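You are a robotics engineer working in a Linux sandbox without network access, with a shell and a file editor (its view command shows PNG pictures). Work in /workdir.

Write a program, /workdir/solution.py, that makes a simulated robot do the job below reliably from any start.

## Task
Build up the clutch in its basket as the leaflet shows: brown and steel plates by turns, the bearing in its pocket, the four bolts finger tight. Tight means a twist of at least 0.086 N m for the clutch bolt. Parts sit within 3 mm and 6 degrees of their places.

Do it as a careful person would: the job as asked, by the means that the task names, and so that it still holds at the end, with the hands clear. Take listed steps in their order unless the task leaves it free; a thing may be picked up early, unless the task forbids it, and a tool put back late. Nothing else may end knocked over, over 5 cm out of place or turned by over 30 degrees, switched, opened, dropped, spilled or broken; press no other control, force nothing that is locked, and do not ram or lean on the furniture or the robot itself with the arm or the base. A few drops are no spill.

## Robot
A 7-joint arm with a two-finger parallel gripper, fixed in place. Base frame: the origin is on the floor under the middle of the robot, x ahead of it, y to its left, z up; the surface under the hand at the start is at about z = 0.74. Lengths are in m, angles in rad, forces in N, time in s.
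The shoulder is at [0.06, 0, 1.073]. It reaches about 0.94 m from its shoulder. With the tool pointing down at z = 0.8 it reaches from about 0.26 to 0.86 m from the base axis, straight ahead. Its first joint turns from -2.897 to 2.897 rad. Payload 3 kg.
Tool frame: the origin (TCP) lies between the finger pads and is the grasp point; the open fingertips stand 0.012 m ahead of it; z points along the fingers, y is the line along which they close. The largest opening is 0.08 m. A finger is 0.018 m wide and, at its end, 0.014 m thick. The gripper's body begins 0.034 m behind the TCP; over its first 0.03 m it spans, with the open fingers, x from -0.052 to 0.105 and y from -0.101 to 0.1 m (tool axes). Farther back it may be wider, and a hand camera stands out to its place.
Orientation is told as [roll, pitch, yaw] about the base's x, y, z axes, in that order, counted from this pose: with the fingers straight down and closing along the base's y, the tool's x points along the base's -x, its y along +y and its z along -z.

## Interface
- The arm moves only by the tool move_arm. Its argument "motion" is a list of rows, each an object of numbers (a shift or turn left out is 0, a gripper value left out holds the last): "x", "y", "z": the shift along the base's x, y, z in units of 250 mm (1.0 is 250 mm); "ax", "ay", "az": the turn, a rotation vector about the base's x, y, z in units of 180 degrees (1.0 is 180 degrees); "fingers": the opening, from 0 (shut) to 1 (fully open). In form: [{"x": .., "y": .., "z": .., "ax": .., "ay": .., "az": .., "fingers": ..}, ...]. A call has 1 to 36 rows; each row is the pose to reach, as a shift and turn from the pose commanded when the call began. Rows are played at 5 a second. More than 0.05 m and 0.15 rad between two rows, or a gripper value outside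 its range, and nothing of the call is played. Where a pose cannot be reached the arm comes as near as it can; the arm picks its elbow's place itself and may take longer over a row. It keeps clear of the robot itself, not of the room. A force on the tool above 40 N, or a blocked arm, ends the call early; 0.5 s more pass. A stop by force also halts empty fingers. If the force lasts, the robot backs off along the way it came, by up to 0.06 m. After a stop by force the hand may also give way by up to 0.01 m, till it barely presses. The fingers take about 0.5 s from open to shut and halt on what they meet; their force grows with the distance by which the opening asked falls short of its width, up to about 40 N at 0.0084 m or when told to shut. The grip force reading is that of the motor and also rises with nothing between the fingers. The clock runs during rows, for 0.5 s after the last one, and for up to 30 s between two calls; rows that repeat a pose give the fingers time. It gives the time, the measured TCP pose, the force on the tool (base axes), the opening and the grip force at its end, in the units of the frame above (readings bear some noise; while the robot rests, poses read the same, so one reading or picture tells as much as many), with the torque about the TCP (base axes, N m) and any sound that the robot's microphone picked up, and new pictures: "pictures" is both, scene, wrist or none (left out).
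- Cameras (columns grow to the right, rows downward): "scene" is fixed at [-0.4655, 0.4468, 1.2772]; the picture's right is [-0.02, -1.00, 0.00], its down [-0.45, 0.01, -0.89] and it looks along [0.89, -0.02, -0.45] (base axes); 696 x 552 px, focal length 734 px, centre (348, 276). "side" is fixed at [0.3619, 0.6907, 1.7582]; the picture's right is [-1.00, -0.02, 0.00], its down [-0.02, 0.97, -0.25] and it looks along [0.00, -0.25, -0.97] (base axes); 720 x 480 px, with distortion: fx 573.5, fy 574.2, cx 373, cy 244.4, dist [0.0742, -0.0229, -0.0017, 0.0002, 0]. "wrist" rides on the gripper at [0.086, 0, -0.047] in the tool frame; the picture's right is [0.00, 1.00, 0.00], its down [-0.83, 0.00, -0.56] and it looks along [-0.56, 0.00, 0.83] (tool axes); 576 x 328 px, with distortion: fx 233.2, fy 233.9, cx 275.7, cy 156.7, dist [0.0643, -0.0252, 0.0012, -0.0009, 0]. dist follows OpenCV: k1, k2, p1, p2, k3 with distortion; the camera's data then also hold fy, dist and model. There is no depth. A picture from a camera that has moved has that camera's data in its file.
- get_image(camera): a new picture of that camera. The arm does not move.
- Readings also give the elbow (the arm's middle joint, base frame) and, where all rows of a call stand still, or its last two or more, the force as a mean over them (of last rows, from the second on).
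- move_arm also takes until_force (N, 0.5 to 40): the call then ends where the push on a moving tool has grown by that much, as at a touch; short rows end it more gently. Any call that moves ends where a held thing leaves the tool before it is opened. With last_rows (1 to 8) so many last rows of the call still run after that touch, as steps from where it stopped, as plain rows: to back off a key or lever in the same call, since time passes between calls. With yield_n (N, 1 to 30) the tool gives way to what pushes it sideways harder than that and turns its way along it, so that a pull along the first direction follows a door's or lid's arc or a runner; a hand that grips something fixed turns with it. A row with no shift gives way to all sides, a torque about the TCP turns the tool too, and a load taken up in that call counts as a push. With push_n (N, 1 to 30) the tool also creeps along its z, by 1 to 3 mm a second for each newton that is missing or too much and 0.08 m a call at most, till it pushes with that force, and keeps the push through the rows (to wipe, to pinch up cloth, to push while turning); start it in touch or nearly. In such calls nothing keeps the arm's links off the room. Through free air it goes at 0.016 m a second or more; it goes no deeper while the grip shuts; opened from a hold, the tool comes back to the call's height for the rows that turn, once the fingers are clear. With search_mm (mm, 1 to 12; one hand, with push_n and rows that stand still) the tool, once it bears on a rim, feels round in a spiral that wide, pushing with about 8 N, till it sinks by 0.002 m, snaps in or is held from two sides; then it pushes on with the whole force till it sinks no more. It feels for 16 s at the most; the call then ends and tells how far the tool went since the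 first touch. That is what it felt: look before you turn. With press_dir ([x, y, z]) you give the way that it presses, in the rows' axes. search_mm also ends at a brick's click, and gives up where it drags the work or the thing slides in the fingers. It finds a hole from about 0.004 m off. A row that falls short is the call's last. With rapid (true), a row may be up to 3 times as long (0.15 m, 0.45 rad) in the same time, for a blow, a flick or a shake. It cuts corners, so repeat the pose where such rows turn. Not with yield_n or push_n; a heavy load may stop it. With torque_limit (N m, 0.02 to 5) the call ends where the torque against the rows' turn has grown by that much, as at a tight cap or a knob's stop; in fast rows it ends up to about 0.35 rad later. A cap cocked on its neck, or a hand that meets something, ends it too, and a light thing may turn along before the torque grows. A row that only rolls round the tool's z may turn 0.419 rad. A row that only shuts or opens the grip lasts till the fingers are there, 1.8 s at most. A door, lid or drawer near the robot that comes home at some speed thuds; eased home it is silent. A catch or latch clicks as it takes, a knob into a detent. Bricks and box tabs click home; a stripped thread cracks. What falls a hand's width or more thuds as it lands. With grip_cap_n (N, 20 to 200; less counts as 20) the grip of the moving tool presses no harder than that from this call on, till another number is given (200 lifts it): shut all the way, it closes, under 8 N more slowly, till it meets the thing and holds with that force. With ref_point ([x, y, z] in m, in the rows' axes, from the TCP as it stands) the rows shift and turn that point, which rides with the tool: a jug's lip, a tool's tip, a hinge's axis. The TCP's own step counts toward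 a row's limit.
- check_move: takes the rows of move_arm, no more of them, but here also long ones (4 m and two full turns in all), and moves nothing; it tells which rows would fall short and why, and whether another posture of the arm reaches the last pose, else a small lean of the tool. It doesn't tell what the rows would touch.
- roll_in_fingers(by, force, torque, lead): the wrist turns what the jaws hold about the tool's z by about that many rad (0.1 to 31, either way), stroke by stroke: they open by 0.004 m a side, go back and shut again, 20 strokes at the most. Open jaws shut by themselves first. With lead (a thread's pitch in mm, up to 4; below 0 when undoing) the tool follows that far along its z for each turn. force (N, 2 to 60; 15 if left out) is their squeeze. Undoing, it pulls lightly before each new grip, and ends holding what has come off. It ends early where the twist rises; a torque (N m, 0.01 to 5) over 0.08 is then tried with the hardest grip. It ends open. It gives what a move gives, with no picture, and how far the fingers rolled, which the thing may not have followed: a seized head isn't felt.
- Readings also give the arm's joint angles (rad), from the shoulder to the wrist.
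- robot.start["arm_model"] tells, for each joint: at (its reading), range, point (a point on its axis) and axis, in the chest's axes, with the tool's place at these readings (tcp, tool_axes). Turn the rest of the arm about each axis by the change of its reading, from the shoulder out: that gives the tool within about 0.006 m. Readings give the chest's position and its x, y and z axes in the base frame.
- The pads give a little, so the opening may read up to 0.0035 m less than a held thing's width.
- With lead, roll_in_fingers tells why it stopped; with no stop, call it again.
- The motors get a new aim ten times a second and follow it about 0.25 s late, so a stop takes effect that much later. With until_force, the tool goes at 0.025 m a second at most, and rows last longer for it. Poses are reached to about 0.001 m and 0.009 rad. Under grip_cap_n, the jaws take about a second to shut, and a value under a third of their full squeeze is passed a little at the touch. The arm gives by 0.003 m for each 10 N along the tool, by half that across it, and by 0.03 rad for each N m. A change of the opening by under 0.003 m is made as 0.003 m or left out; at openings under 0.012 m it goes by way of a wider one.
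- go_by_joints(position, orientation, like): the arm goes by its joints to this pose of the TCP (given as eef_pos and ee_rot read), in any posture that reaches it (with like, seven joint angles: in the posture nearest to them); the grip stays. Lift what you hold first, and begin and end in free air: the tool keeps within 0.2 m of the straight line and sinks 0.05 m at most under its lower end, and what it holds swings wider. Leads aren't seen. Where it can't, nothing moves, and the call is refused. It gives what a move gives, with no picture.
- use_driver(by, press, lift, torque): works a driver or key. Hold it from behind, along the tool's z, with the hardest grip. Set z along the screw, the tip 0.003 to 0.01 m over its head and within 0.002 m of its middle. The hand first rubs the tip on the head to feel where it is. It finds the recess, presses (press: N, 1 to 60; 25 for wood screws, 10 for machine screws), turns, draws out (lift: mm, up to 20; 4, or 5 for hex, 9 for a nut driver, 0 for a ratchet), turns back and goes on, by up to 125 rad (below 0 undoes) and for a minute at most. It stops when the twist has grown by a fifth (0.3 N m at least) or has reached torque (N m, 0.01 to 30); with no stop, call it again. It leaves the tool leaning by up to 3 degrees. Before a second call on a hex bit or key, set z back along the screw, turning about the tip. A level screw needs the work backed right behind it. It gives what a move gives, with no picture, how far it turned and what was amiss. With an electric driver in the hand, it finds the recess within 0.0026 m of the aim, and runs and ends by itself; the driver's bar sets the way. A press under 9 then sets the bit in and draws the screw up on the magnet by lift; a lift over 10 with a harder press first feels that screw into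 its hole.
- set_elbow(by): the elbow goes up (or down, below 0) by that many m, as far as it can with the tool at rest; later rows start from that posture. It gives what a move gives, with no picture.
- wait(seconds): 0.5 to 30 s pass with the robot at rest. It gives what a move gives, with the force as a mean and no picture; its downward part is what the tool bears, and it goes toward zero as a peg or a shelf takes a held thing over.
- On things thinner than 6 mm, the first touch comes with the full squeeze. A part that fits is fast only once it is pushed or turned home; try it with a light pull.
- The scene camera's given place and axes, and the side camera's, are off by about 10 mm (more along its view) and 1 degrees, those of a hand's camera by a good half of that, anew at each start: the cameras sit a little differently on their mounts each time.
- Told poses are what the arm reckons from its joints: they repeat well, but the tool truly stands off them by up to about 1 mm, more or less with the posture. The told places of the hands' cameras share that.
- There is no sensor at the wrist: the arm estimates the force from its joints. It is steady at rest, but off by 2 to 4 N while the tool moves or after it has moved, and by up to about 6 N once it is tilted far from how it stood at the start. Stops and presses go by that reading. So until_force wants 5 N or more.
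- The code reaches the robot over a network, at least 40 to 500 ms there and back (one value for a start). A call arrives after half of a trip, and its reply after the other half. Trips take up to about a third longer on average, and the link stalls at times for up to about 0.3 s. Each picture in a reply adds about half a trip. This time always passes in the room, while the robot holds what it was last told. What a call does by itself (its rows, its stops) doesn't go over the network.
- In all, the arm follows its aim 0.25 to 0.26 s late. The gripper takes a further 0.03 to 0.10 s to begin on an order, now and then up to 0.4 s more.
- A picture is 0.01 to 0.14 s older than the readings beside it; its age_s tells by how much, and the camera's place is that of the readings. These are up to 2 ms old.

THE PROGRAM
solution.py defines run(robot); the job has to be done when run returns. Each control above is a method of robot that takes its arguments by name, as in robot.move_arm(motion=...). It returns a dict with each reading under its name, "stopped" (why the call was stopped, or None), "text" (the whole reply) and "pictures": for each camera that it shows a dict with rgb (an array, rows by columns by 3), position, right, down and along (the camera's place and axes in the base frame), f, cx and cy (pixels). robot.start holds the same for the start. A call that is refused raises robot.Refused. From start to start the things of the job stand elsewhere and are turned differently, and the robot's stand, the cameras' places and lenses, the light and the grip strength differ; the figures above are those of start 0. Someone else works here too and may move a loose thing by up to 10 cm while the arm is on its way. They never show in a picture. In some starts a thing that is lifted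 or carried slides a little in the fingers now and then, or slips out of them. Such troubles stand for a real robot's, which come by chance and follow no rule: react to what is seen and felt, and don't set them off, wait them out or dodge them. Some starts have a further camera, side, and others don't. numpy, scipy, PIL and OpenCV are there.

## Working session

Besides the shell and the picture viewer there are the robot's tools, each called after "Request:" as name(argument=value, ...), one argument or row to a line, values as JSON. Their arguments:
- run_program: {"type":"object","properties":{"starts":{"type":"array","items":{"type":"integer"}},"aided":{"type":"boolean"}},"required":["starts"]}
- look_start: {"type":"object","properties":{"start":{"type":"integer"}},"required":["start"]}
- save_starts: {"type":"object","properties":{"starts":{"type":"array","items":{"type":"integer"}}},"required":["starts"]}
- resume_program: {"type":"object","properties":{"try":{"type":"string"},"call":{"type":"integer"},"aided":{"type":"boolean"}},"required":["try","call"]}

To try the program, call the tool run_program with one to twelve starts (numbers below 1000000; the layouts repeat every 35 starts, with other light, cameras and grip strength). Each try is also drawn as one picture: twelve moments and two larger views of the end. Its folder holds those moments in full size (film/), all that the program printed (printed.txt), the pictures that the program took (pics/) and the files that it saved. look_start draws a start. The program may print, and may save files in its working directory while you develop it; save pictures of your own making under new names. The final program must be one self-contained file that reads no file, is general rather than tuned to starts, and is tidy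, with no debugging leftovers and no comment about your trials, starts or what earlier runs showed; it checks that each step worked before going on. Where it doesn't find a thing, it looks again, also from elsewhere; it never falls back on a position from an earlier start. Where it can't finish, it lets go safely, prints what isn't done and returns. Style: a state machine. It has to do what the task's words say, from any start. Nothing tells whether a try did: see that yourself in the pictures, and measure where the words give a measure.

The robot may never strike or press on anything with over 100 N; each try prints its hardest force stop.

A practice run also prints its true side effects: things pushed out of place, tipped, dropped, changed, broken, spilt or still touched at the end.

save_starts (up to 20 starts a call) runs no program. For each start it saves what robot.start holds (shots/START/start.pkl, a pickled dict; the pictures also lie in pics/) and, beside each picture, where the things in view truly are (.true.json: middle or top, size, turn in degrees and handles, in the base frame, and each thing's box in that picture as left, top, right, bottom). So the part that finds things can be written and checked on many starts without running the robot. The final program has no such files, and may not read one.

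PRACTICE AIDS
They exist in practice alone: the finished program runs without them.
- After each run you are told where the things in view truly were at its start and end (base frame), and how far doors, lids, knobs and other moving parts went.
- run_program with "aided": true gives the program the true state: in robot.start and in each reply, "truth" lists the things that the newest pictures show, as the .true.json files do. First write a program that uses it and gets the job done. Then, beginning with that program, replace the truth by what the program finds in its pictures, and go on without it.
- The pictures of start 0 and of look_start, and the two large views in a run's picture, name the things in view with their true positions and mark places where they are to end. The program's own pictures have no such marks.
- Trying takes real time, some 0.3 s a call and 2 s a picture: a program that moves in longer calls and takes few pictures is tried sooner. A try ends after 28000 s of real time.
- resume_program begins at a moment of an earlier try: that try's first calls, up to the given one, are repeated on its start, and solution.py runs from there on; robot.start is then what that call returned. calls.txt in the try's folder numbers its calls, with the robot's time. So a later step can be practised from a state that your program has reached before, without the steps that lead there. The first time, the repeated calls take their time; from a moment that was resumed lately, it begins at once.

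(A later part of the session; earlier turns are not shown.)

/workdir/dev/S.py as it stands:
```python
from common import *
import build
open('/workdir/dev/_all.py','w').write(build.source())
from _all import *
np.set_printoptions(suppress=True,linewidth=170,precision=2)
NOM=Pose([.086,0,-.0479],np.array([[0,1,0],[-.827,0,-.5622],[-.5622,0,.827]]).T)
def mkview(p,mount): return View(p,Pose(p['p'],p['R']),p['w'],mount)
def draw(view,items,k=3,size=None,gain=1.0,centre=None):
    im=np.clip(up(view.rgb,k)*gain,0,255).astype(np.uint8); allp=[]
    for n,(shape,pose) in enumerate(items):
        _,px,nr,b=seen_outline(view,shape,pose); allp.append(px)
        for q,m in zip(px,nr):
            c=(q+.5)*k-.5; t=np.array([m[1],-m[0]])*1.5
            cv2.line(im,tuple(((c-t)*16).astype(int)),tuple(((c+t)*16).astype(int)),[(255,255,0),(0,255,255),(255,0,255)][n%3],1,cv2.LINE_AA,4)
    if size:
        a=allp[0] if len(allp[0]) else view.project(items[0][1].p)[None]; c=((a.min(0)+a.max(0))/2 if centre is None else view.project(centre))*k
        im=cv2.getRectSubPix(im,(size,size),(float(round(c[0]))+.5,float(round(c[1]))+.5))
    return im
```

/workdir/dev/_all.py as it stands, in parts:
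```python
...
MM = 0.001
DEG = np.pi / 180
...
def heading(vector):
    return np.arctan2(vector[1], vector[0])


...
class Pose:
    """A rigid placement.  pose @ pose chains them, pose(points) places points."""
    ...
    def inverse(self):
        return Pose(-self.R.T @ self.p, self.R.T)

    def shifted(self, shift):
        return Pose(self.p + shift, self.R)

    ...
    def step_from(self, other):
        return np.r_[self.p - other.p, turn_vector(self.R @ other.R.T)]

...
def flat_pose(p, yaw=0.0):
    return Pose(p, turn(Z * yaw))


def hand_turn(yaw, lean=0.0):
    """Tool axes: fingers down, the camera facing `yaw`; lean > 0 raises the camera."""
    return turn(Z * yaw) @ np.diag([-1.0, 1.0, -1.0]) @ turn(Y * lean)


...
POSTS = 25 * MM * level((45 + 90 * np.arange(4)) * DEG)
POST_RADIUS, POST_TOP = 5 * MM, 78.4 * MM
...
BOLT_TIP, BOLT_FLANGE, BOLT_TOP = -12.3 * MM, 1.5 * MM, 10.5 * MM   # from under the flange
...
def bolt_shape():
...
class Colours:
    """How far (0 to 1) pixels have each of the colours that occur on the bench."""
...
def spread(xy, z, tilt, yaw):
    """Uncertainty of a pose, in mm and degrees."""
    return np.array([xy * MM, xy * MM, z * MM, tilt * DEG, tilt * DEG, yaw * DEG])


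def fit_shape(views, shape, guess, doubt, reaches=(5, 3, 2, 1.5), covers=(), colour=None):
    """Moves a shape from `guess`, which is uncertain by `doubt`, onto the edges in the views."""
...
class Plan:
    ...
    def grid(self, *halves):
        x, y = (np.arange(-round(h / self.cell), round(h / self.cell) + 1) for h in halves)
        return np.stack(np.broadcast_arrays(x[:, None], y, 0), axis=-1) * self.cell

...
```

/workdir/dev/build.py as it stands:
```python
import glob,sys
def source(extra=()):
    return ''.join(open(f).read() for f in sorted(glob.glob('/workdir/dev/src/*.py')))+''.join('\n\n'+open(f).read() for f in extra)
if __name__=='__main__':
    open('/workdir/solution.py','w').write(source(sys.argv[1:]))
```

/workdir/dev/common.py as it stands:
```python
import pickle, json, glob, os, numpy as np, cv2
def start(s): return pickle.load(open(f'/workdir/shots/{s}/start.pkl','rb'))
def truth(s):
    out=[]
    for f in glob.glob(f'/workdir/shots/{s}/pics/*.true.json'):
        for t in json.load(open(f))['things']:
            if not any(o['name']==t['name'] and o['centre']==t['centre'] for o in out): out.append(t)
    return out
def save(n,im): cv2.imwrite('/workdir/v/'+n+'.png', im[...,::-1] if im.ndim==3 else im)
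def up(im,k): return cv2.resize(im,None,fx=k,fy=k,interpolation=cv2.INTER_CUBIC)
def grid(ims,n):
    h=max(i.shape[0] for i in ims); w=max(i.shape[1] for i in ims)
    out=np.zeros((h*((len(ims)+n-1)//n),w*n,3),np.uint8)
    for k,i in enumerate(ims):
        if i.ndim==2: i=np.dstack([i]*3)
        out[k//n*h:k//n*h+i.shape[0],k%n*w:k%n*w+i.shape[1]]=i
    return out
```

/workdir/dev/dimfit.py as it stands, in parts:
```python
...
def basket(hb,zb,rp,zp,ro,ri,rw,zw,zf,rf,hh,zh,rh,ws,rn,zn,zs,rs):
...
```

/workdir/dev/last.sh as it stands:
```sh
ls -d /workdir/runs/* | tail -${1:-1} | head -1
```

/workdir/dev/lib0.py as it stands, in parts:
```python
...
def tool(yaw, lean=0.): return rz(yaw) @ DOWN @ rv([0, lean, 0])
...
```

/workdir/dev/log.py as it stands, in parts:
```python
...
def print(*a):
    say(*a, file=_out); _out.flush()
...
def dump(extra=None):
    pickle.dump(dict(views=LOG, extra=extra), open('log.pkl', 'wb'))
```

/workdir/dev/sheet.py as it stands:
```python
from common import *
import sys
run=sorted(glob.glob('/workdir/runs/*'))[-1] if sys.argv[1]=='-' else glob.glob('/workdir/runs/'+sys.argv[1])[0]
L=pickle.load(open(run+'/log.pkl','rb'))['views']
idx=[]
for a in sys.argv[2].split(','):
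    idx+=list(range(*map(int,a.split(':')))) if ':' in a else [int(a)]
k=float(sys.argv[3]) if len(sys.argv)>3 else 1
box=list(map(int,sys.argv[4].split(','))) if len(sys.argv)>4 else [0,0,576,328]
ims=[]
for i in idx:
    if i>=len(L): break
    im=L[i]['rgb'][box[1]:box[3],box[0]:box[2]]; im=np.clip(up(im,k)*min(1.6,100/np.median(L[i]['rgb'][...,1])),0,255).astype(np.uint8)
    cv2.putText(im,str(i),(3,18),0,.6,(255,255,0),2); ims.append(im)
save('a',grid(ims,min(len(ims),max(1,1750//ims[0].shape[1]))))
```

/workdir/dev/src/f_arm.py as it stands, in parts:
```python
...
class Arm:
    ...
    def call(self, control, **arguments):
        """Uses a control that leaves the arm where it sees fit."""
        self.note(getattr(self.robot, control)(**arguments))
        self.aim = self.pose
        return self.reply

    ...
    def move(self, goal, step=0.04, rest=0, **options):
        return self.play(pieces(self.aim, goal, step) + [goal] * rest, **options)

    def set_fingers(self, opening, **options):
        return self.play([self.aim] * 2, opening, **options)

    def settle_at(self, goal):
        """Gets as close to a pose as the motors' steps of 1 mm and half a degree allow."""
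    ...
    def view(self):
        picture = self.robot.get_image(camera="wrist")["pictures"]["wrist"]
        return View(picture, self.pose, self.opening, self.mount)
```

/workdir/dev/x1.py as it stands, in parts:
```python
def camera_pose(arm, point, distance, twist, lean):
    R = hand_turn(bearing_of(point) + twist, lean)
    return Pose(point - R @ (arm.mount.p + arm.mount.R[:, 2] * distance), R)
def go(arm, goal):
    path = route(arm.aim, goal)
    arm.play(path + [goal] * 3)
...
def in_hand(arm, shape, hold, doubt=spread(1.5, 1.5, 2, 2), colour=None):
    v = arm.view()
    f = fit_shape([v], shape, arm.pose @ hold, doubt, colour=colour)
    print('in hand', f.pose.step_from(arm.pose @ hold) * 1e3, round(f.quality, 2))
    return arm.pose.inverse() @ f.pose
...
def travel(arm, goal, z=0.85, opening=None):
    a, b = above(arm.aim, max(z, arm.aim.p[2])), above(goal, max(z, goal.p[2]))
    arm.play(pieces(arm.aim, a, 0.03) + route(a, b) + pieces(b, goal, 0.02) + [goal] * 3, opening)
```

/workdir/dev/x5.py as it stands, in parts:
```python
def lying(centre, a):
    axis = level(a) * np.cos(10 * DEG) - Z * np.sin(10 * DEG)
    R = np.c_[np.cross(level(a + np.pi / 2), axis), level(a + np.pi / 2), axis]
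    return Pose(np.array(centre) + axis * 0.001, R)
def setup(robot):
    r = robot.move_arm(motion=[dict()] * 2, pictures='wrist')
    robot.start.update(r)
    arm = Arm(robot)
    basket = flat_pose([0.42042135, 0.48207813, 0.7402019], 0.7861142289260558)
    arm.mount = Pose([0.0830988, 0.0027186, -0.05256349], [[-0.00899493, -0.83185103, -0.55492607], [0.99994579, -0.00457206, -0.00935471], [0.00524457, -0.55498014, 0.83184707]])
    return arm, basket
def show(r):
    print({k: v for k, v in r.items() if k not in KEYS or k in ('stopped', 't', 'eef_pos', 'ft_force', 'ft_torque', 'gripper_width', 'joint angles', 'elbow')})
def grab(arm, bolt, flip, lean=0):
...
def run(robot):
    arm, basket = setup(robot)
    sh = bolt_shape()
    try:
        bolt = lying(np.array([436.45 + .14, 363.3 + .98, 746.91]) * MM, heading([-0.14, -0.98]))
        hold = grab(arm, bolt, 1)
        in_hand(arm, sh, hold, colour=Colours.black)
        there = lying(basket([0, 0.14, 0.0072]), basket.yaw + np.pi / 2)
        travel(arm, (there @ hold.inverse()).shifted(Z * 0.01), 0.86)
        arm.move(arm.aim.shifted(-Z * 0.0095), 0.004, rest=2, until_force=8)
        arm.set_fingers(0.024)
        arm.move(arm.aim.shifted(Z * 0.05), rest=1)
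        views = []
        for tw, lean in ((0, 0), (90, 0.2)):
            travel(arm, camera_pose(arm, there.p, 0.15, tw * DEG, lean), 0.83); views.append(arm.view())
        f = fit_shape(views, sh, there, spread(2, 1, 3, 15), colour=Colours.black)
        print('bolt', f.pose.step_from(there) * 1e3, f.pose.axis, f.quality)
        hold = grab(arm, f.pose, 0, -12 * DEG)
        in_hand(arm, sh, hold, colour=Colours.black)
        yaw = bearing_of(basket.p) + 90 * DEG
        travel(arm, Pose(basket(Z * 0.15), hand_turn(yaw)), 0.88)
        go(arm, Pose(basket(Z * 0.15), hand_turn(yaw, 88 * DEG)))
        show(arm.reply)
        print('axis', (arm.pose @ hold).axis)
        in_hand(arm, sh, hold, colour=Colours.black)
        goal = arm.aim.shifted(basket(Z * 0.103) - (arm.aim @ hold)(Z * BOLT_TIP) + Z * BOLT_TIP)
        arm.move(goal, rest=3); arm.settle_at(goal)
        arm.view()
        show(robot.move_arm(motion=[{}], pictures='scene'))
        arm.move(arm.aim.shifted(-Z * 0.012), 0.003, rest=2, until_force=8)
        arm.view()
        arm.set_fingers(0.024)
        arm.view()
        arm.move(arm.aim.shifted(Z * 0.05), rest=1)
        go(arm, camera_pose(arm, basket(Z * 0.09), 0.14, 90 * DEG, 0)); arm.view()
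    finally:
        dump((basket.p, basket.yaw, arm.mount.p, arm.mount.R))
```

View /workdir/v/a.png

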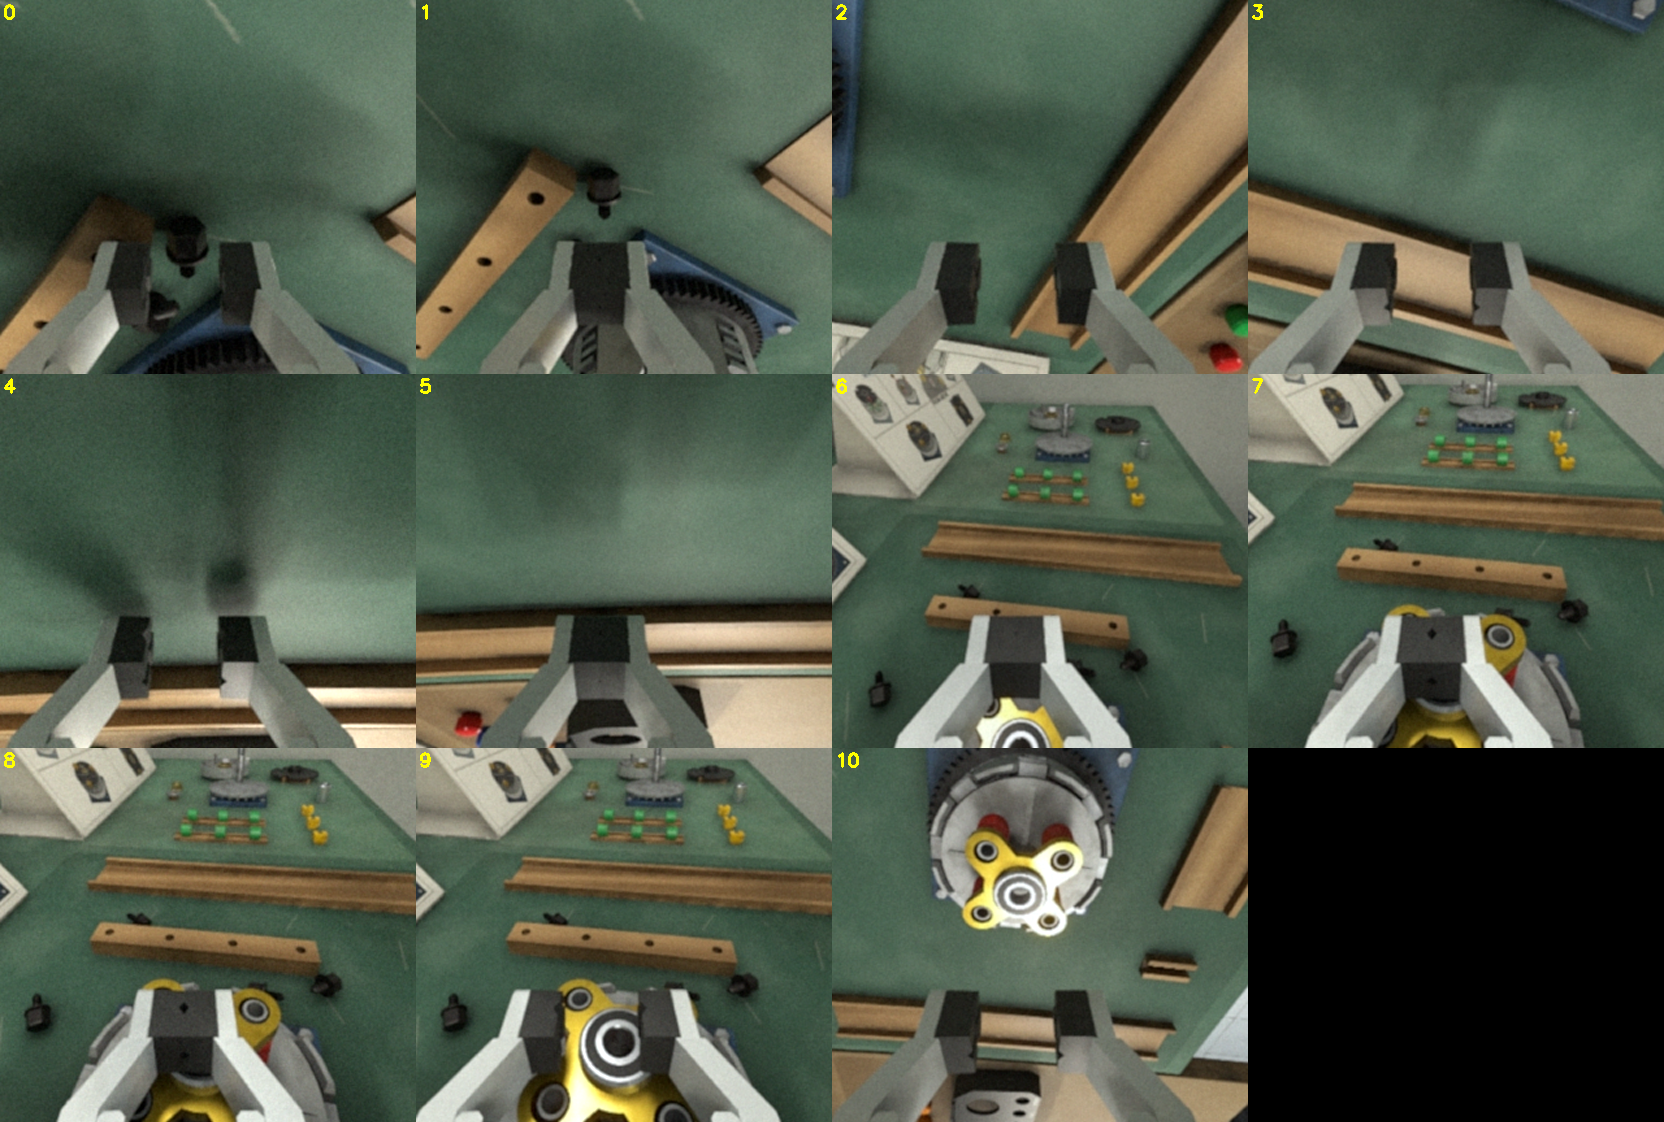

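```bash
cd /workdir/dev; R=$(sh last.sh); cp $R/pics/349_scene.png ../v/b.png; python3 - <<'EOF'
s=open('x5.py').read()
s=s.replace("""        bolt = lying(np.array([436.45 + .14, 363.3 + .98, 746.91]) * MM, heading([-0.14, -0.98]))
""","""        c = np.array([0.535, 0.526, 0.747]); views = []
        for tw, lean in ((0, 0), (70, 0.2)):
            travel(arm, camera_pose(arm, c, 0.19, tw * DEG, lean), 0.88); views.append(arm.view())
        f = max([fit_shape(views, sh, lying(c, a), spread(2, 1, 3, 15), colour=Colours.black) for a in np.arange(12) * np.pi / 6], key=lambda f: f.quality)
        bolt = f.pose; bolt = lying(bolt.p - bolt.axis * 0.001, heading(bolt.axis)); print(bolt.p, bolt.axis, f.quality)
""").replace("there = lying(basket([0, 0.14, 0.0072]), basket.yaw + np.pi / 2)","there = lying(basket([0, 0.13, 0.0072]), basket.yaw + np.pi / 2)").replace("grab(arm, f.pose, 0, -12 * DEG)","grab(arm, f.pose, 1, -12 * DEG)")
s=s.replace("basket.yaw + np.pi / 2)\n        travel","basket.yaw - np.pi / 2 + 0.9)\n        travel").replace("basket([0, 0.13, 0.0072])","basket([-0.09, 0.13, 0.0072])")
s=s.replace("""        arm.move(goal, rest=3); arm.settle_at(goal)""","""        assert arm.opening > 0.008
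        arm.move(goal, rest=3); arm.settle_at(goal)""").replace("        show(robot.move_arm(motion=[{}], pictures='scene'))\n","")
open('x5.py','w').write(s)
EOF
python3 build.py log.py x1.py x3.py x5.py
```

```text
(no output)
```

View /workdir/v/b.png

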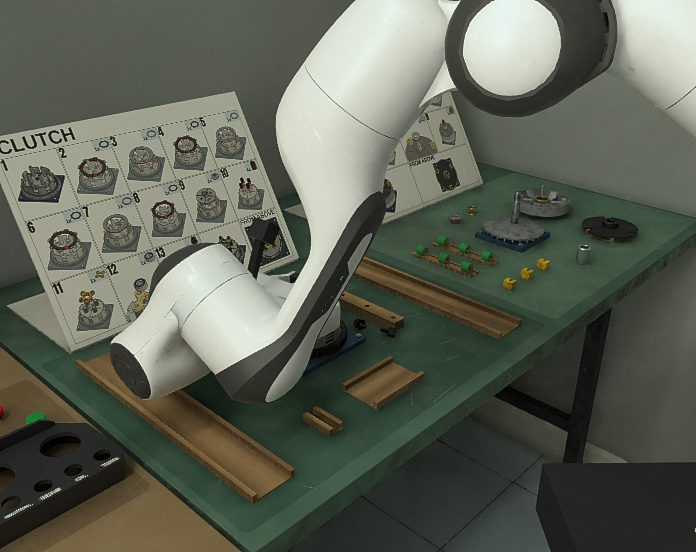

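Request:
resume_program(
  try="009_start0",
  call=271,
)

```text
start 0: the program ran to its end; ended at 522 s after 38 calls; force stops 0; side effects: none; picture: runs/011_start0/film.png
truly, at the start (base frame, m): friction plate middle [0.325, 0.377, 0.752], turned -45.0 degrees; steel plate middle [0.464, 0.203, 0.751], turned -41.0 degrees; friction plate middle [0.161, 0.535, 0.752], turned -45.0 degrees; steel plate middle [0.553, 0.299, 0.751], turned -46.0 degrees; friction plate middle [0.255, 0.629, 0.752], turned -45.0 degrees; steel plate middle [0.67, 0.412, 0.748], turned -46.0 degrees; friction plate middle [0.349, 0.723, 0.752], turned -45.0 degrees; pressure plate middle [0.473, 0.595, 0.749], turned -126.0 degrees; clutch spring middle [0.325, 0.541, 0.752], turned -136.0 degrees; clutch spring middle [0.421, 0.668, 0.752], turned -20.0 degrees; clutch spring middle [0.338, 0.598, 0.752], turned 101.0 degrees; clutch spring middle [0.269, 0.527, 0.752], turned 157.0 degrees; lifter plate middle [0.225, 0.413, 0.749], turned -45.0 degrees; release bearing middle [0.409, 0.32, 0.745], turned -154.0 degrees; clutch bolt middle [0.436, 0.364, 0.748], turned -98.0 degrees; clutch bolt middle [0.455, 0.4, 0.748], turned 32.0 degrees
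truly, at the end (base frame, m): friction plate middle [0.421, 0.481, 0.767], turned -45.0 degrees; friction plate middle [0.42, 0.482, 0.772], turned -46.0 degrees; friction plate middle [0.421, 0.482, 0.777], turned -45.0 degrees; friction plate middle [0.42, 0.482, 0.783], turned -45.0 degrees; pressure plate middle [0.421, 0.481, 0.794], turned -135.0 degrees; clutch spring middle [0.42, 0.506, 0.801], turned 166.0 degrees; clutch spring middle [0.397, 0.481, 0.801], turned 71.0 degrees; clutch spring middle [0.421, 0.457, 0.801], turned 67.0 degrees; clutch spring middle [0.445, 0.481, 0.801], turned 171.0 degrees; lifter plate middle [0.42, 0.482, 0.816], turned 135.0 degrees; release bearing middle [0.42, 0.482, 0.82], turned 26.0 degrees; clutch bolt middle [0.436, 0.364, 0.748], turned -98.0 degrees; clutch bolt middle [0.455, 0.4, 0.748], turned 32.0 degrees; clutch bolt middle [0.418, 0.483, 0.825], turned 143.0 degrees; clutch bolt middle [0.577, 0.431, 0.748], turned -157.0 degrees; leaflet middle [0.607, 0.713, 0.873], turned -44.0 degrees
```

```bash
cd /workdir/dev; R=$(sh last.sh); cat $R/log.txt | cut -c1-150 | grep -v view; python3 sheet.py - 0:14 1.8 180,110,400,290
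```

```text
   [t 456.6 n9 p [521.  508.6 851.9] err [ 0.3 -0.2 -0.6  0.5  3.6 -0.3] F [1.7, 0.5, -0.6] w 80.1 g 0  ]
   [t 460.6 n16 p [536.6 525.5 855.2] err [ 0.3 -0.1  0.4  1.3  4.  -4.6] F [2.2, 0.4, -0.7] w 80.1 g 0  ]
[0.53 0.53 0.75] [-0.95  0.26 -0.17] 0.4268394475686608
   [t 467.2 n26 p [527.7 528.9 774. ] err [ 0.2  0.2  0.3  3.9 -1.   1.7] F [1.0, -0.4, -1.1] w 22.1 g 0  ]
   [t 469.2 n7 p [527.4 528.8 753.8] err [-0.1  0.1  0.1  4.4  0.9  1.7] F [2.2, 0.4, -0.1] w 22.1 g 0  ]
   [t 470.6 n2 p [527.4 528.8 753.8] err [-0.1  0.1  0.1  4.4  0.9  1.7] F [2.2, 0.4, -0.1] w 14.3 g 40  ]
   [t 472.5 n6 p [527.3 529.  783.4] err [-0.2  0.3 -0.3  4.4  0.9  1.7] F [1.4, 0.1, -2.3] w 14.3 g 40  ]
in hand [ 1.9  -0.21  0.46  9.04 35.14  3.09] 0.66
   [t 481.7 n39 p [272.8 511.1 764.7] err [-0.5 -0.  -0.1 -0.9 -1.1 -3.5] F [1.1, 1.0, 0.2] w 14.3 g 40  ]
   [t 483.3 n5 p [272.8 511.2 755. ] err [-0.5  0.1 -0.3 -0.9 -1.1 -3.5] F [0.9, 1.5, 0.3] w 14.3 g 40  ]
   [t 484.6 n2 p [272.8 511.2 755.1] err [-0.5  0.1 -0.2 -0.9 -1.1 -3.5] F [0.8, 1.6, 0.4] w 24.2 g 0  ]
   [t 485.8 n3 p [273.5 510.8 805. ] err [ 0.2 -0.3 -0.3 -0.9 -1.1 -3.5] F [2.0, 0.7, -1.6] w 24.2 g 0  ]
   [t 490.6 n21 p [267.2 510.  819.9] err [0.2 0.3 0.5 3.7 3.9 1.5] F [1.7, 1.2, -0.2] w 24.2 g 0  ]
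   [t 495.1 n18 p [252.8 517.  817.6] err [-0.3  0.1 -0.4 -3.1  0.2  0.1] F [1.9, -0.6, -0.8] w 24.2 g 0  ]
bolt [ 0.4  -0.17 -0.01 -0.71  3.86 26.87] [ 0.97  0.14 -0.18] 0.48178820205058887
   [t 498.7 n14 p [274.6 511.5 775.6] err [-0.2  0.1  0.  -1.4 -3.7  0.9] F [1.6, 0.4, -0.3] w 21.3 g 0  ]
   [t 500.7 n7 p [274.6 511.3 755.4] err [-0.2 -0.1 -0.2 -1.4 -3.7  0.9] F [1.8, 1.0, -0.7] w 21.3 g 0  ]
   [t 502.1 n2 p [274.6 511.3 755.4] err [-0.2 -0.1 -0.2 -1.4 -3.7  0.9] F [1.8, 0.9, -0.8] w 14.0 g 40  ]
   [t 503.9 n6 p [274.5 511.5 785.7] err [-0.3  0.1  0.1 -1.4 -3.7  0.9] F [1.1, 1.6, -1.0] w 14.0 g 40  ]
in hand [ 0.08 -0.3  -0.11 -3.79 19.44 -5.89] 0.33
   [t 507.8 n15 p [420.1 482.  889.7] err [-0.3 -0.1 -0.5 -4.  -2.   1.4] F [1.4, 1.1, -0.7] w 14.0 g 40  ]
   [t 511.4 n15 p [420.2 482.4 890.2] err [-0.2  0.3 -0.   0.1 -1.5 -2.6] F [0.2, -1.0, -0.4] w 14.0 g 40  ]
{'stopped': None, 't': 511.4, 'eef_pos': [0.4202, 0.4824, 0.8902], 'ft_force': [0.2, -1.0, -0.4], 'mean force': [0.36, -1.26, -0.43], 'ft_torque': [-0
axis [ 0. -0.  1.]
in hand [  0.2    0.2   -1.25 -29.5  -17.8   -0.02] 0.43
   [t 513.2 n5 p [412.7 487.5 850. ] err [-0.1 -0.1 -0.1 -0.6 -2.2 -1.6] F [0.1, 0.3, 0.9] w 14.0 g 40  ]
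   [t 515.2 n6 p [412.8 487.4 837.8] err [-0.  -0.2 -0.3 -0.7 -2.1 -1.6] F [1.1, -0.4, 0.0] w 14.0 g 40  ]
   [t 516.7 n2 p [412.8 487.4 837.9] err [-0.  -0.2 -0.2 -0.  -1.4 -2.6] F [1.1, -0.3, 0.2] w 24.2 g 0  ]
   [t 518.1 n3 p [413.  488.1 888.3] err [ 0.2  0.5  0.2 -0.  -1.4 -2.6] F [0.2, -1.5, -2.4] w 24.2 g 0  ]
   [t 521.7 n15 p [417.2 486.2 894.4] err [ 0.3 -0.2  0.3  0.4 -2.8  1.4] F [2.9, 0.9, -2.2] w 24.2 g 0  ]
```

View /workdir/v/a.png

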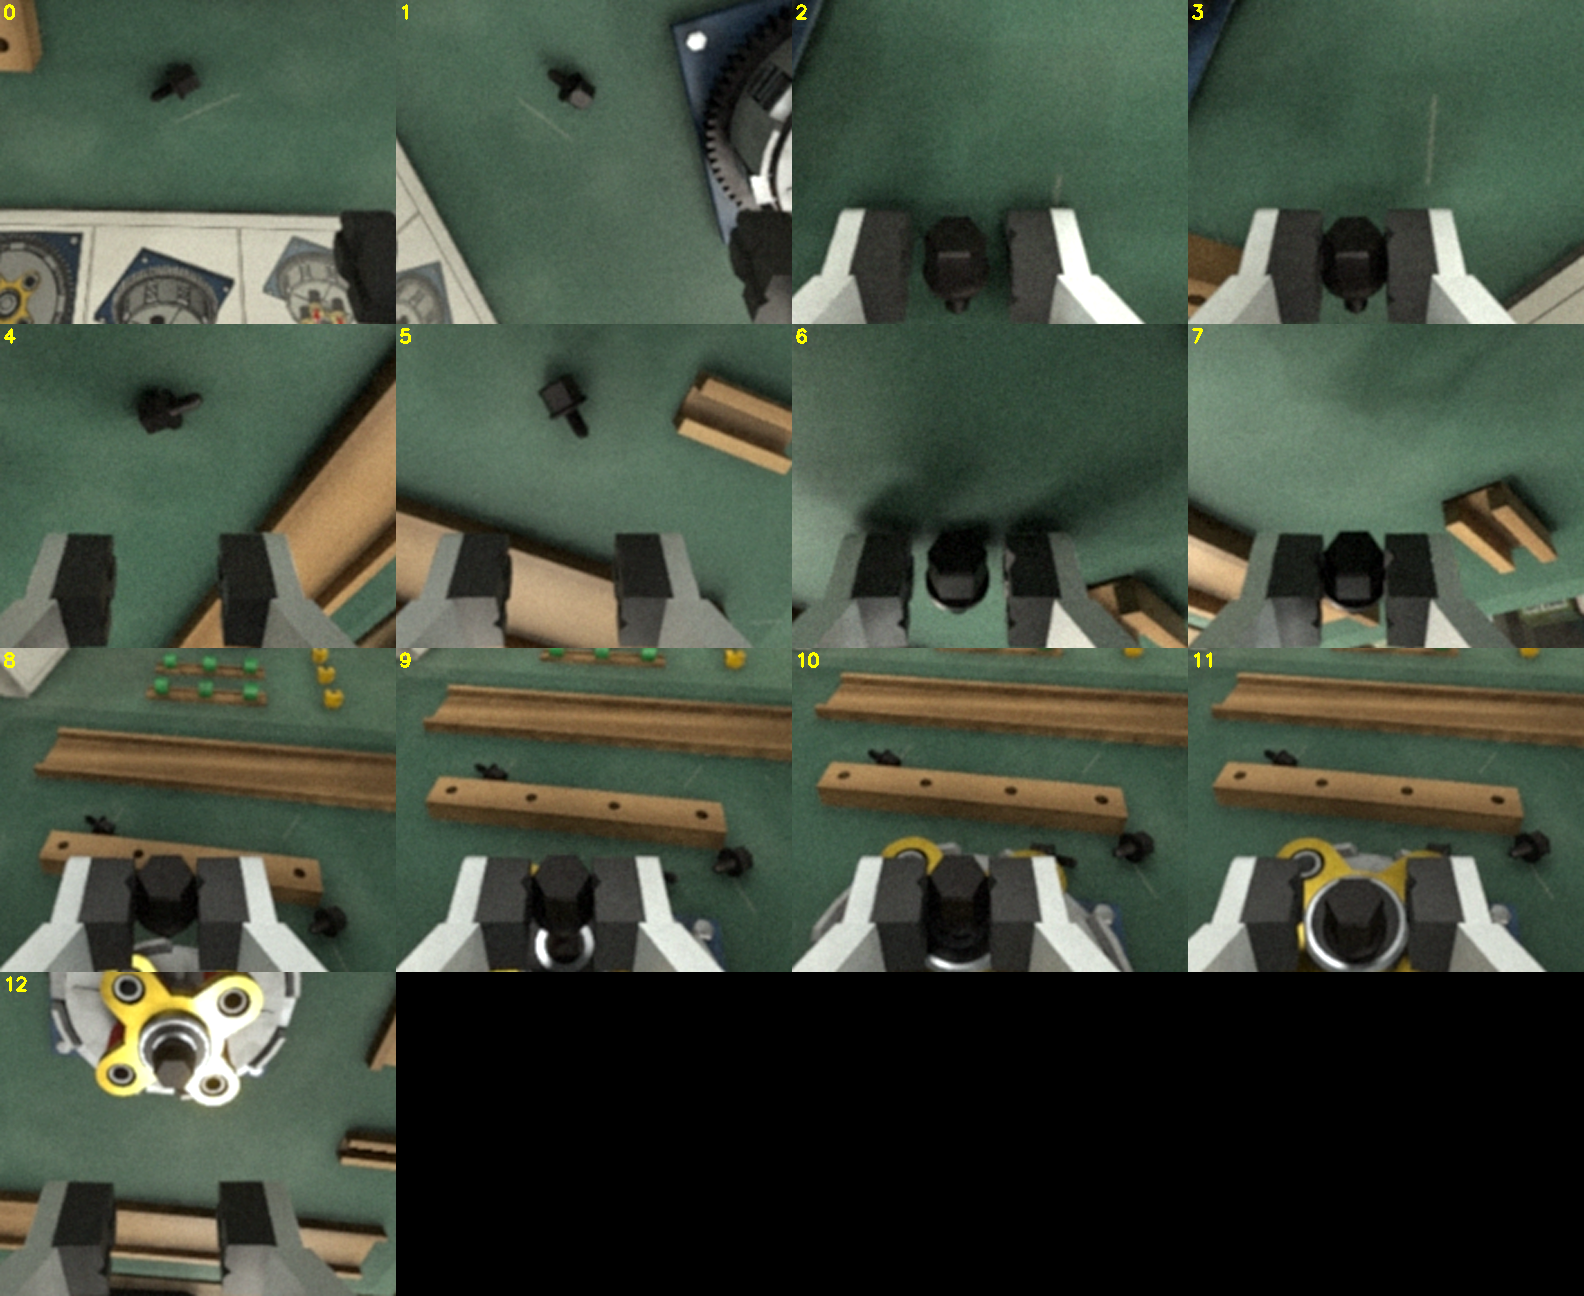

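```bash
cd /workdir/dev; R=$(sh last.sh); tail -2 $R/calls.txt; cat > x6.py <<'EOF'
def run(robot):
    arm, basket = setup(robot)
    sh = bolt_shape()
    try:
        views = []
        for tw in (90, 0):
            go(arm, camera_pose(arm, basket(Z * 0.09), 0.125, tw * DEG, 0)); views.append(arm.view())
        f = fit_shape(views, sh, basket @ flat_pose(Z * 0.085), spread(2, 0.3, 0.5, 0.1), colour=Colours.black)
        print('bolt', (basket.inverse() @ f.pose).p * 1e3, f.quality)
        g = Pose(f.pose(Z * (0.0105 - 0.0045 + 0.012)), hand_turn(basket.yaw + 45 * DEG))
        travel(arm, g.shifted(Z * 0.012), 0.86, 0.022)
        arm.settle_at(g.shifted(Z * 0.012))
        arm.move(arm.aim.shifted(-Z * 0.012), 0.004, rest=2, until_force=8)
        arm.view()
        arm.set_fingers(0)
        hold = Pose([0, 0, 0.012 - 0.0045 + 0.0105], hand_turn(0))
        arm.move(arm.aim.shifted(Z * 0.02), 0.01, rest=3)
        hold = in_hand(arm, sh, hold, spread(1, 0.5, 3, 0.1), colour=Colours.black)
        goal = arm.aim.shifted(basket(POSTS[0] + Z * (POST_TOP + 0.009)) - (arm.aim @ hold)(Z * BOLT_TIP))
        arm.move(goal, rest=3); arm.settle_at(goal)
        print('off by', arm.pose.step_from(goal) * 1e3)
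        in_hand(arm, sh, hold, spread(1, 0.5, 3, 0.1), colour=Colours.black)
        arm.move(arm.aim.shifted(-Z * 0.018), 0.002, rest=2, until_force=7)
        print('tip at', basket.inverse()((arm.pose @ hold)(Z * BOLT_TIP)) * 1e3)
        arm.view()
        r = arm.call('roll_in_fingers', by=6.3, lead=1.0, force=15, torque=0.12); print(r['text'])
        arm.view()
        r = arm.call('roll_in_fingers', by=12.6, lead=1.0, force=15, torque=0.12); show(r)
        arm.view()
    finally:
        dump((basket.p, basket.yaw, arm.mount.p, arm.mount.R))
EOF
python3 build.py log.py x1.py x3.py x5.py x6.py
```

```text
308 521.7 s move_arm
309 521.8 s get_image
```

Request:
resume_program(
  try="011_start0",
  call=309,
)

```text
start 0: the program ran to its end; ended at 617 s after 20 calls; force stops 0; side effects: none; picture: runs/012_start0/film.png
truly, at the start (base frame, m): friction plate middle [0.325, 0.377, 0.752], turned -45.0 degrees; steel plate middle [0.464, 0.203, 0.751], turned -41.0 degrees; friction plate middle [0.161, 0.535, 0.752], turned -45.0 degrees; steel plate middle [0.553, 0.299, 0.751], turned -46.0 degrees; friction plate middle [0.255, 0.629, 0.752], turned -45.0 degrees; steel plate middle [0.67, 0.412, 0.748], turned -46.0 degrees; friction plate middle [0.349, 0.723, 0.752], turned -45.0 degrees; pressure plate middle [0.473, 0.595, 0.749], turned -126.0 degrees; clutch spring middle [0.325, 0.541, 0.752], turned -136.0 degrees; clutch spring middle [0.421, 0.668, 0.752], turned -20.0 degrees; clutch spring middle [0.338, 0.598, 0.752], turned 101.0 degrees; clutch spring middle [0.269, 0.527, 0.752], turned 157.0 degrees; lifter plate middle [0.225, 0.413, 0.749], turned -45.0 degrees; release bearing middle [0.409, 0.32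, 0.745], turned -154.0 degrees; clutch bolt middle [0.436, 0.364, 0.748], turned -98.0 degrees; clutch bolt middle [0.455, 0.4, 0.748], turned 32.0 degrees
truly, at the end (base frame, m): friction plate middle [0.421, 0.481, 0.767], turned -45.0 degrees; friction plate middle [0.42, 0.482, 0.772], turned -46.0 degrees; friction plate middle [0.421, 0.482, 0.777], turned -45.0 degrees; friction plate middle [0.42, 0.482, 0.783], turned -45.0 degrees; pressure plate middle [0.421, 0.481, 0.794], turned -135.0 degrees; clutch spring middle [0.42, 0.506, 0.801], turned 166.0 degrees; clutch spring middle [0.397, 0.481, 0.801], turned 71.0 degrees; clutch spring middle [0.421, 0.457, 0.801], turned 67.0 degrees; clutch spring middle [0.445, 0.481, 0.801], turned 171.0 degrees; lifter plate middle [0.421, 0.482, 0.816], turned 135.0 degrees; release bearing middle [0.421, 0.482, 0.82], turned 25.0 degrees; clutch bolt middle [0.436, 0.364, 0.748], turned -98.0 degrees; clutch bolt middle [0.455, 0.4, 0.748], turned 32.0 degrees; clutch bolt middle [0.421, 0.507, 0.822], turned 115.0 degrees; clutch bolt middle [0.577, 0.431, 0.748], turned -157.0 degrees; leaflet middle [0.607, 0.713, 0.873], turned -44.0 degrees
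```

```bash
cd /workdir/dev; R=$(sh last.sh); cat $R/log.txt | cut -c1-600 | grep -v view; python3 sheet.py - 0:14 1.8 180,110,400,290
```

```text
   [t 524.4 n4 p [410.5 491.5 881.2] err [ 0.1 -0.  -0.4  0.4 -2.8  1.4] F [2.6, 0.3, -1.9] w 24.2 g 0  ]
   [t 528.5 n16 p [430.  492.3 881.4] err [ 0.1  0.2 -0.2  5.6  0.8 -3.8] F [0.7, 0.2, -0.8] w 24.2 g 0  ]
bolt [ 0.28 -2.19 84.85] 0.25368838519905196
   [t 531.3 n10 p [421.7 481.  854.7] err [-0.5  0.3 -0.4  2.   5.   3.5] F [2.2, 0.3, -0.4] w 21.1 g 0  ]
   [t 532.9 n5 p [422.1 481.  842.6] err [-0.1  0.3 -0.5  2.   5.   3.5] F [2.7, 0.3, -0.6] w 21.1 g 0  ]
   [t 534.4 n2 p [422.1 481.1 842.6] err [-0.1  0.4 -0.5  2.   5.   3.5] F [2.6, 0.4, -0.6] w 12.2 g 40  ]
   [t 536.0 n5 p [422.1 481.2 862.3] err [-0.1  0.5 -0.8  2.   5.   3.5] F [1.0, 0.8, -1.5] w 12.2 g 40  ]
in hand [ 0.12  0.12  0.03 -0.57 -1.62  0.  ] 0.09
   [t 537.6 n4 p [420.2 507.4 856.9] err [-0.1  0.4 -1.   2.   5.   3.5] F [1.4, 0.5, -0.8] w 12.2 g 40  ]
   [t 539.0 n4 p [420.2 507.3 858.1] err [-0.1  0.3 -0.8  2.   4.7  2.5] F [1.8, 0.4, -1.1] w 12.2 g 40  ]
off by [-0.07  0.33  0.23  2.01 -4.    2.48]
in hand [-0.15 -0.27 -0.05  2.18 -8.58 -0.  ] 0.11
   [t 541.6 n11 p [419.6 507.5 847.5] err [-0.7  0.5  6.6  2.   4.7  2.5] F [1.4, 0.8, -0.3] w 12.2 g 40 stopped in row 9: the force on the tool changed by as much as was asked; the commanded pose now lies on the row's line, as far along as the tool got {'stopped in row 9': "the force on the tool changed by as much as was asked; the commanded pose now lies on the row's line, as far along as the tool got"}]
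tip at [17.71 18.49 77.03]
t: 569.2
eef_pos: [0.4205, 0.5068, 0.8462]
ee_rot: [-0.002, 0.0, 1.546]
ft_force: [1.2, 0.0, -0.1]
mean force: [1.16, 0.04, -0.12]
ft_torque: [-0.04, 0.07, 0.17]
gripper_width: 0.0211
grasp_force: 0.0
joint angles: [0.843, 0.534, 0.113, 1.943, -0.096, 0.668, -0.531]
elbow: [0.207, 0.1791, 1.303]
chest position: [0.0, -0.0, 1.0731]
chest axes: [[1.0, 0.0, 0.0], [0.0, 1.0, 0.0], [0.0, 0.0, 1.0]]
fingers rolled: 6.301
strokes: 4
{'stopped': None, 't': 617.2, 'eef_pos': [0.4202, 0.5068, 0.8446], 'ft_force': [1.7, 1.8, 0.3], 'mean force': [1.68, 1.76, 0.19], 'ft_torque': [-0.18, 0.28, -0.05], 'gripper_width': 0.019, 'joint angles': [0.908, 0.534, 0.049, 1.948, -0.07, 0.656, -0.483], 'elbow': [0.1992, 0.1852, 1.3028], 'fingers rolled': 12.601, 'strokes': 6}
```

View /workdir/v/a.png

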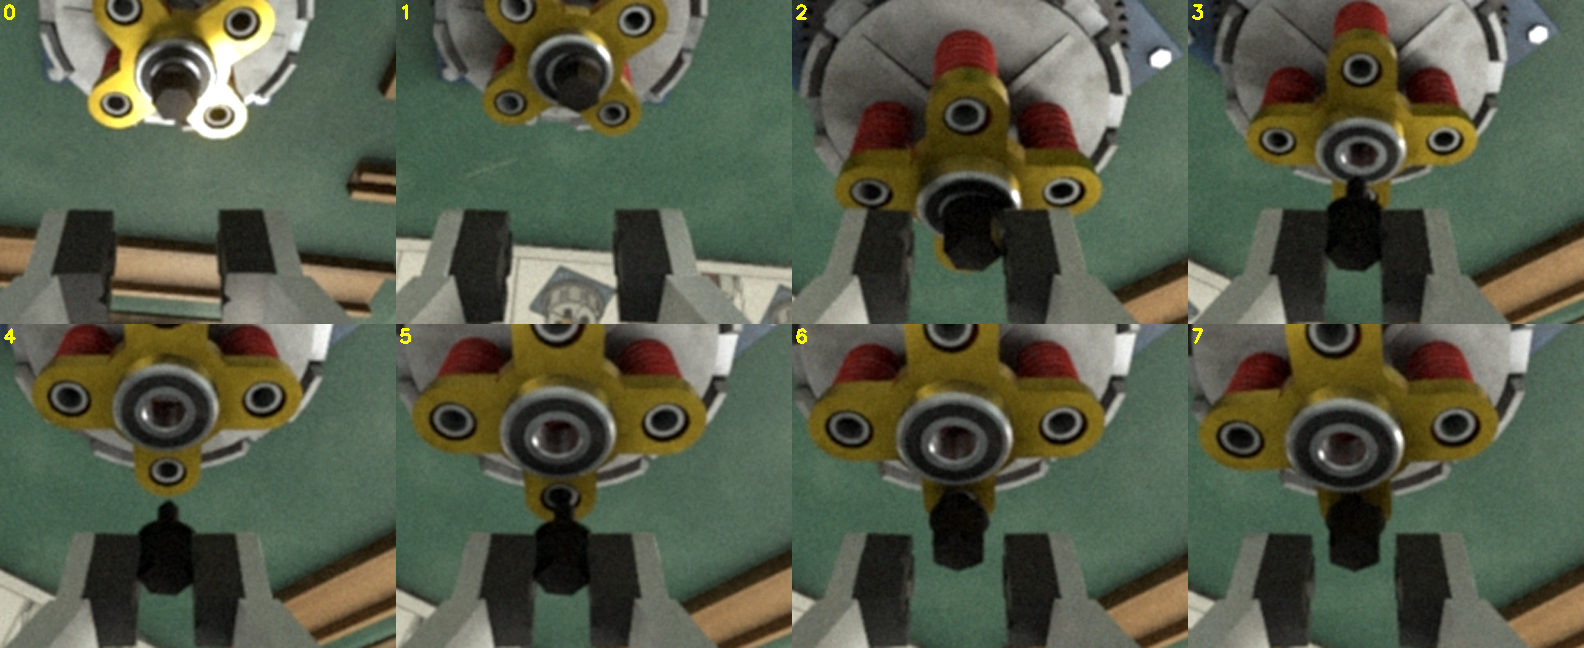

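```bash
cd /workdir/dev; cat > t3.py <<'EOF'
from S import *
def load(run):
    d=pickle.load(open(glob.glob('/workdir/runs/'+run+'*')[0]+'/log.pkl','rb'))
    L=d['views']; return [mkview(p,Pose(*p['mount'])) for p in L], flat_pose(d['extra'][0],d['extra'][1])
if __name__=='__main__':
    V,basket=load('012'); sh=bolt_shape(); ims=[]
    hold = Pose([0, 0, 0.012 - 0.0045 + 0.0105], hand_turn(0))
    for i,g in [(0,basket@flat_pose([0,-.002,.085])),(1,basket@flat_pose([0,-.002,.085])),(2,basket@flat_pose([0,-.002,.085])),(3,V[3].tool@hold),(4,V[4].tool@hold),(5,V[5].tool@hold),(6,basket@flat_pose(POSTS[0]+Z*.084)),(7,basket@flat_pose(POSTS[0]+Z*.083))]:
        f=fit_shape([V[i]],sh,g,spread(1.5,1.5,2,.1))
        print(i,f.pose.step_from(g)*1e3,f.quality,f.count)
        V[i].rgb=255*(V[i].rgb/255)**.6
        ims.append(draw(V[i],[(sh,g),(sh,f.pose)],6,420))
    save('a',grid(ims,4))
EOF
python3 t3.py
```

```text
0 [ 0.64 -0.16 -0.16 15.29  0.45 -0.  ] 0.39869600211406503 39
1 [ -0.67  -1.1   -0.8  -11.04   2.01  -0.01] 0.42004119491144537 40
2 [ -0.81   0.99   0.97  11.75 -19.87   0.  ] 0.40461766364578344 51
3 [0.27 0.25 0.27 7.75 4.09 0.01] 0.3149431792102962 24
4 [ 0.05 -0.28 -0.15  1.32 -4.74 -0.  ] 0.2632732122324177 24
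5 [-0.48  0.31  0.08 -4.74 -2.54  0.  ] 0.3622546804611671 24
6 [ 0.25  1.85 -1.6   1.27 -2.21  0.  ] 0.5592007786828086 53
7 [ -0.12   0.33  -1.24  -8.57 -24.24  -0.04] 0.48817348207040023 51
```

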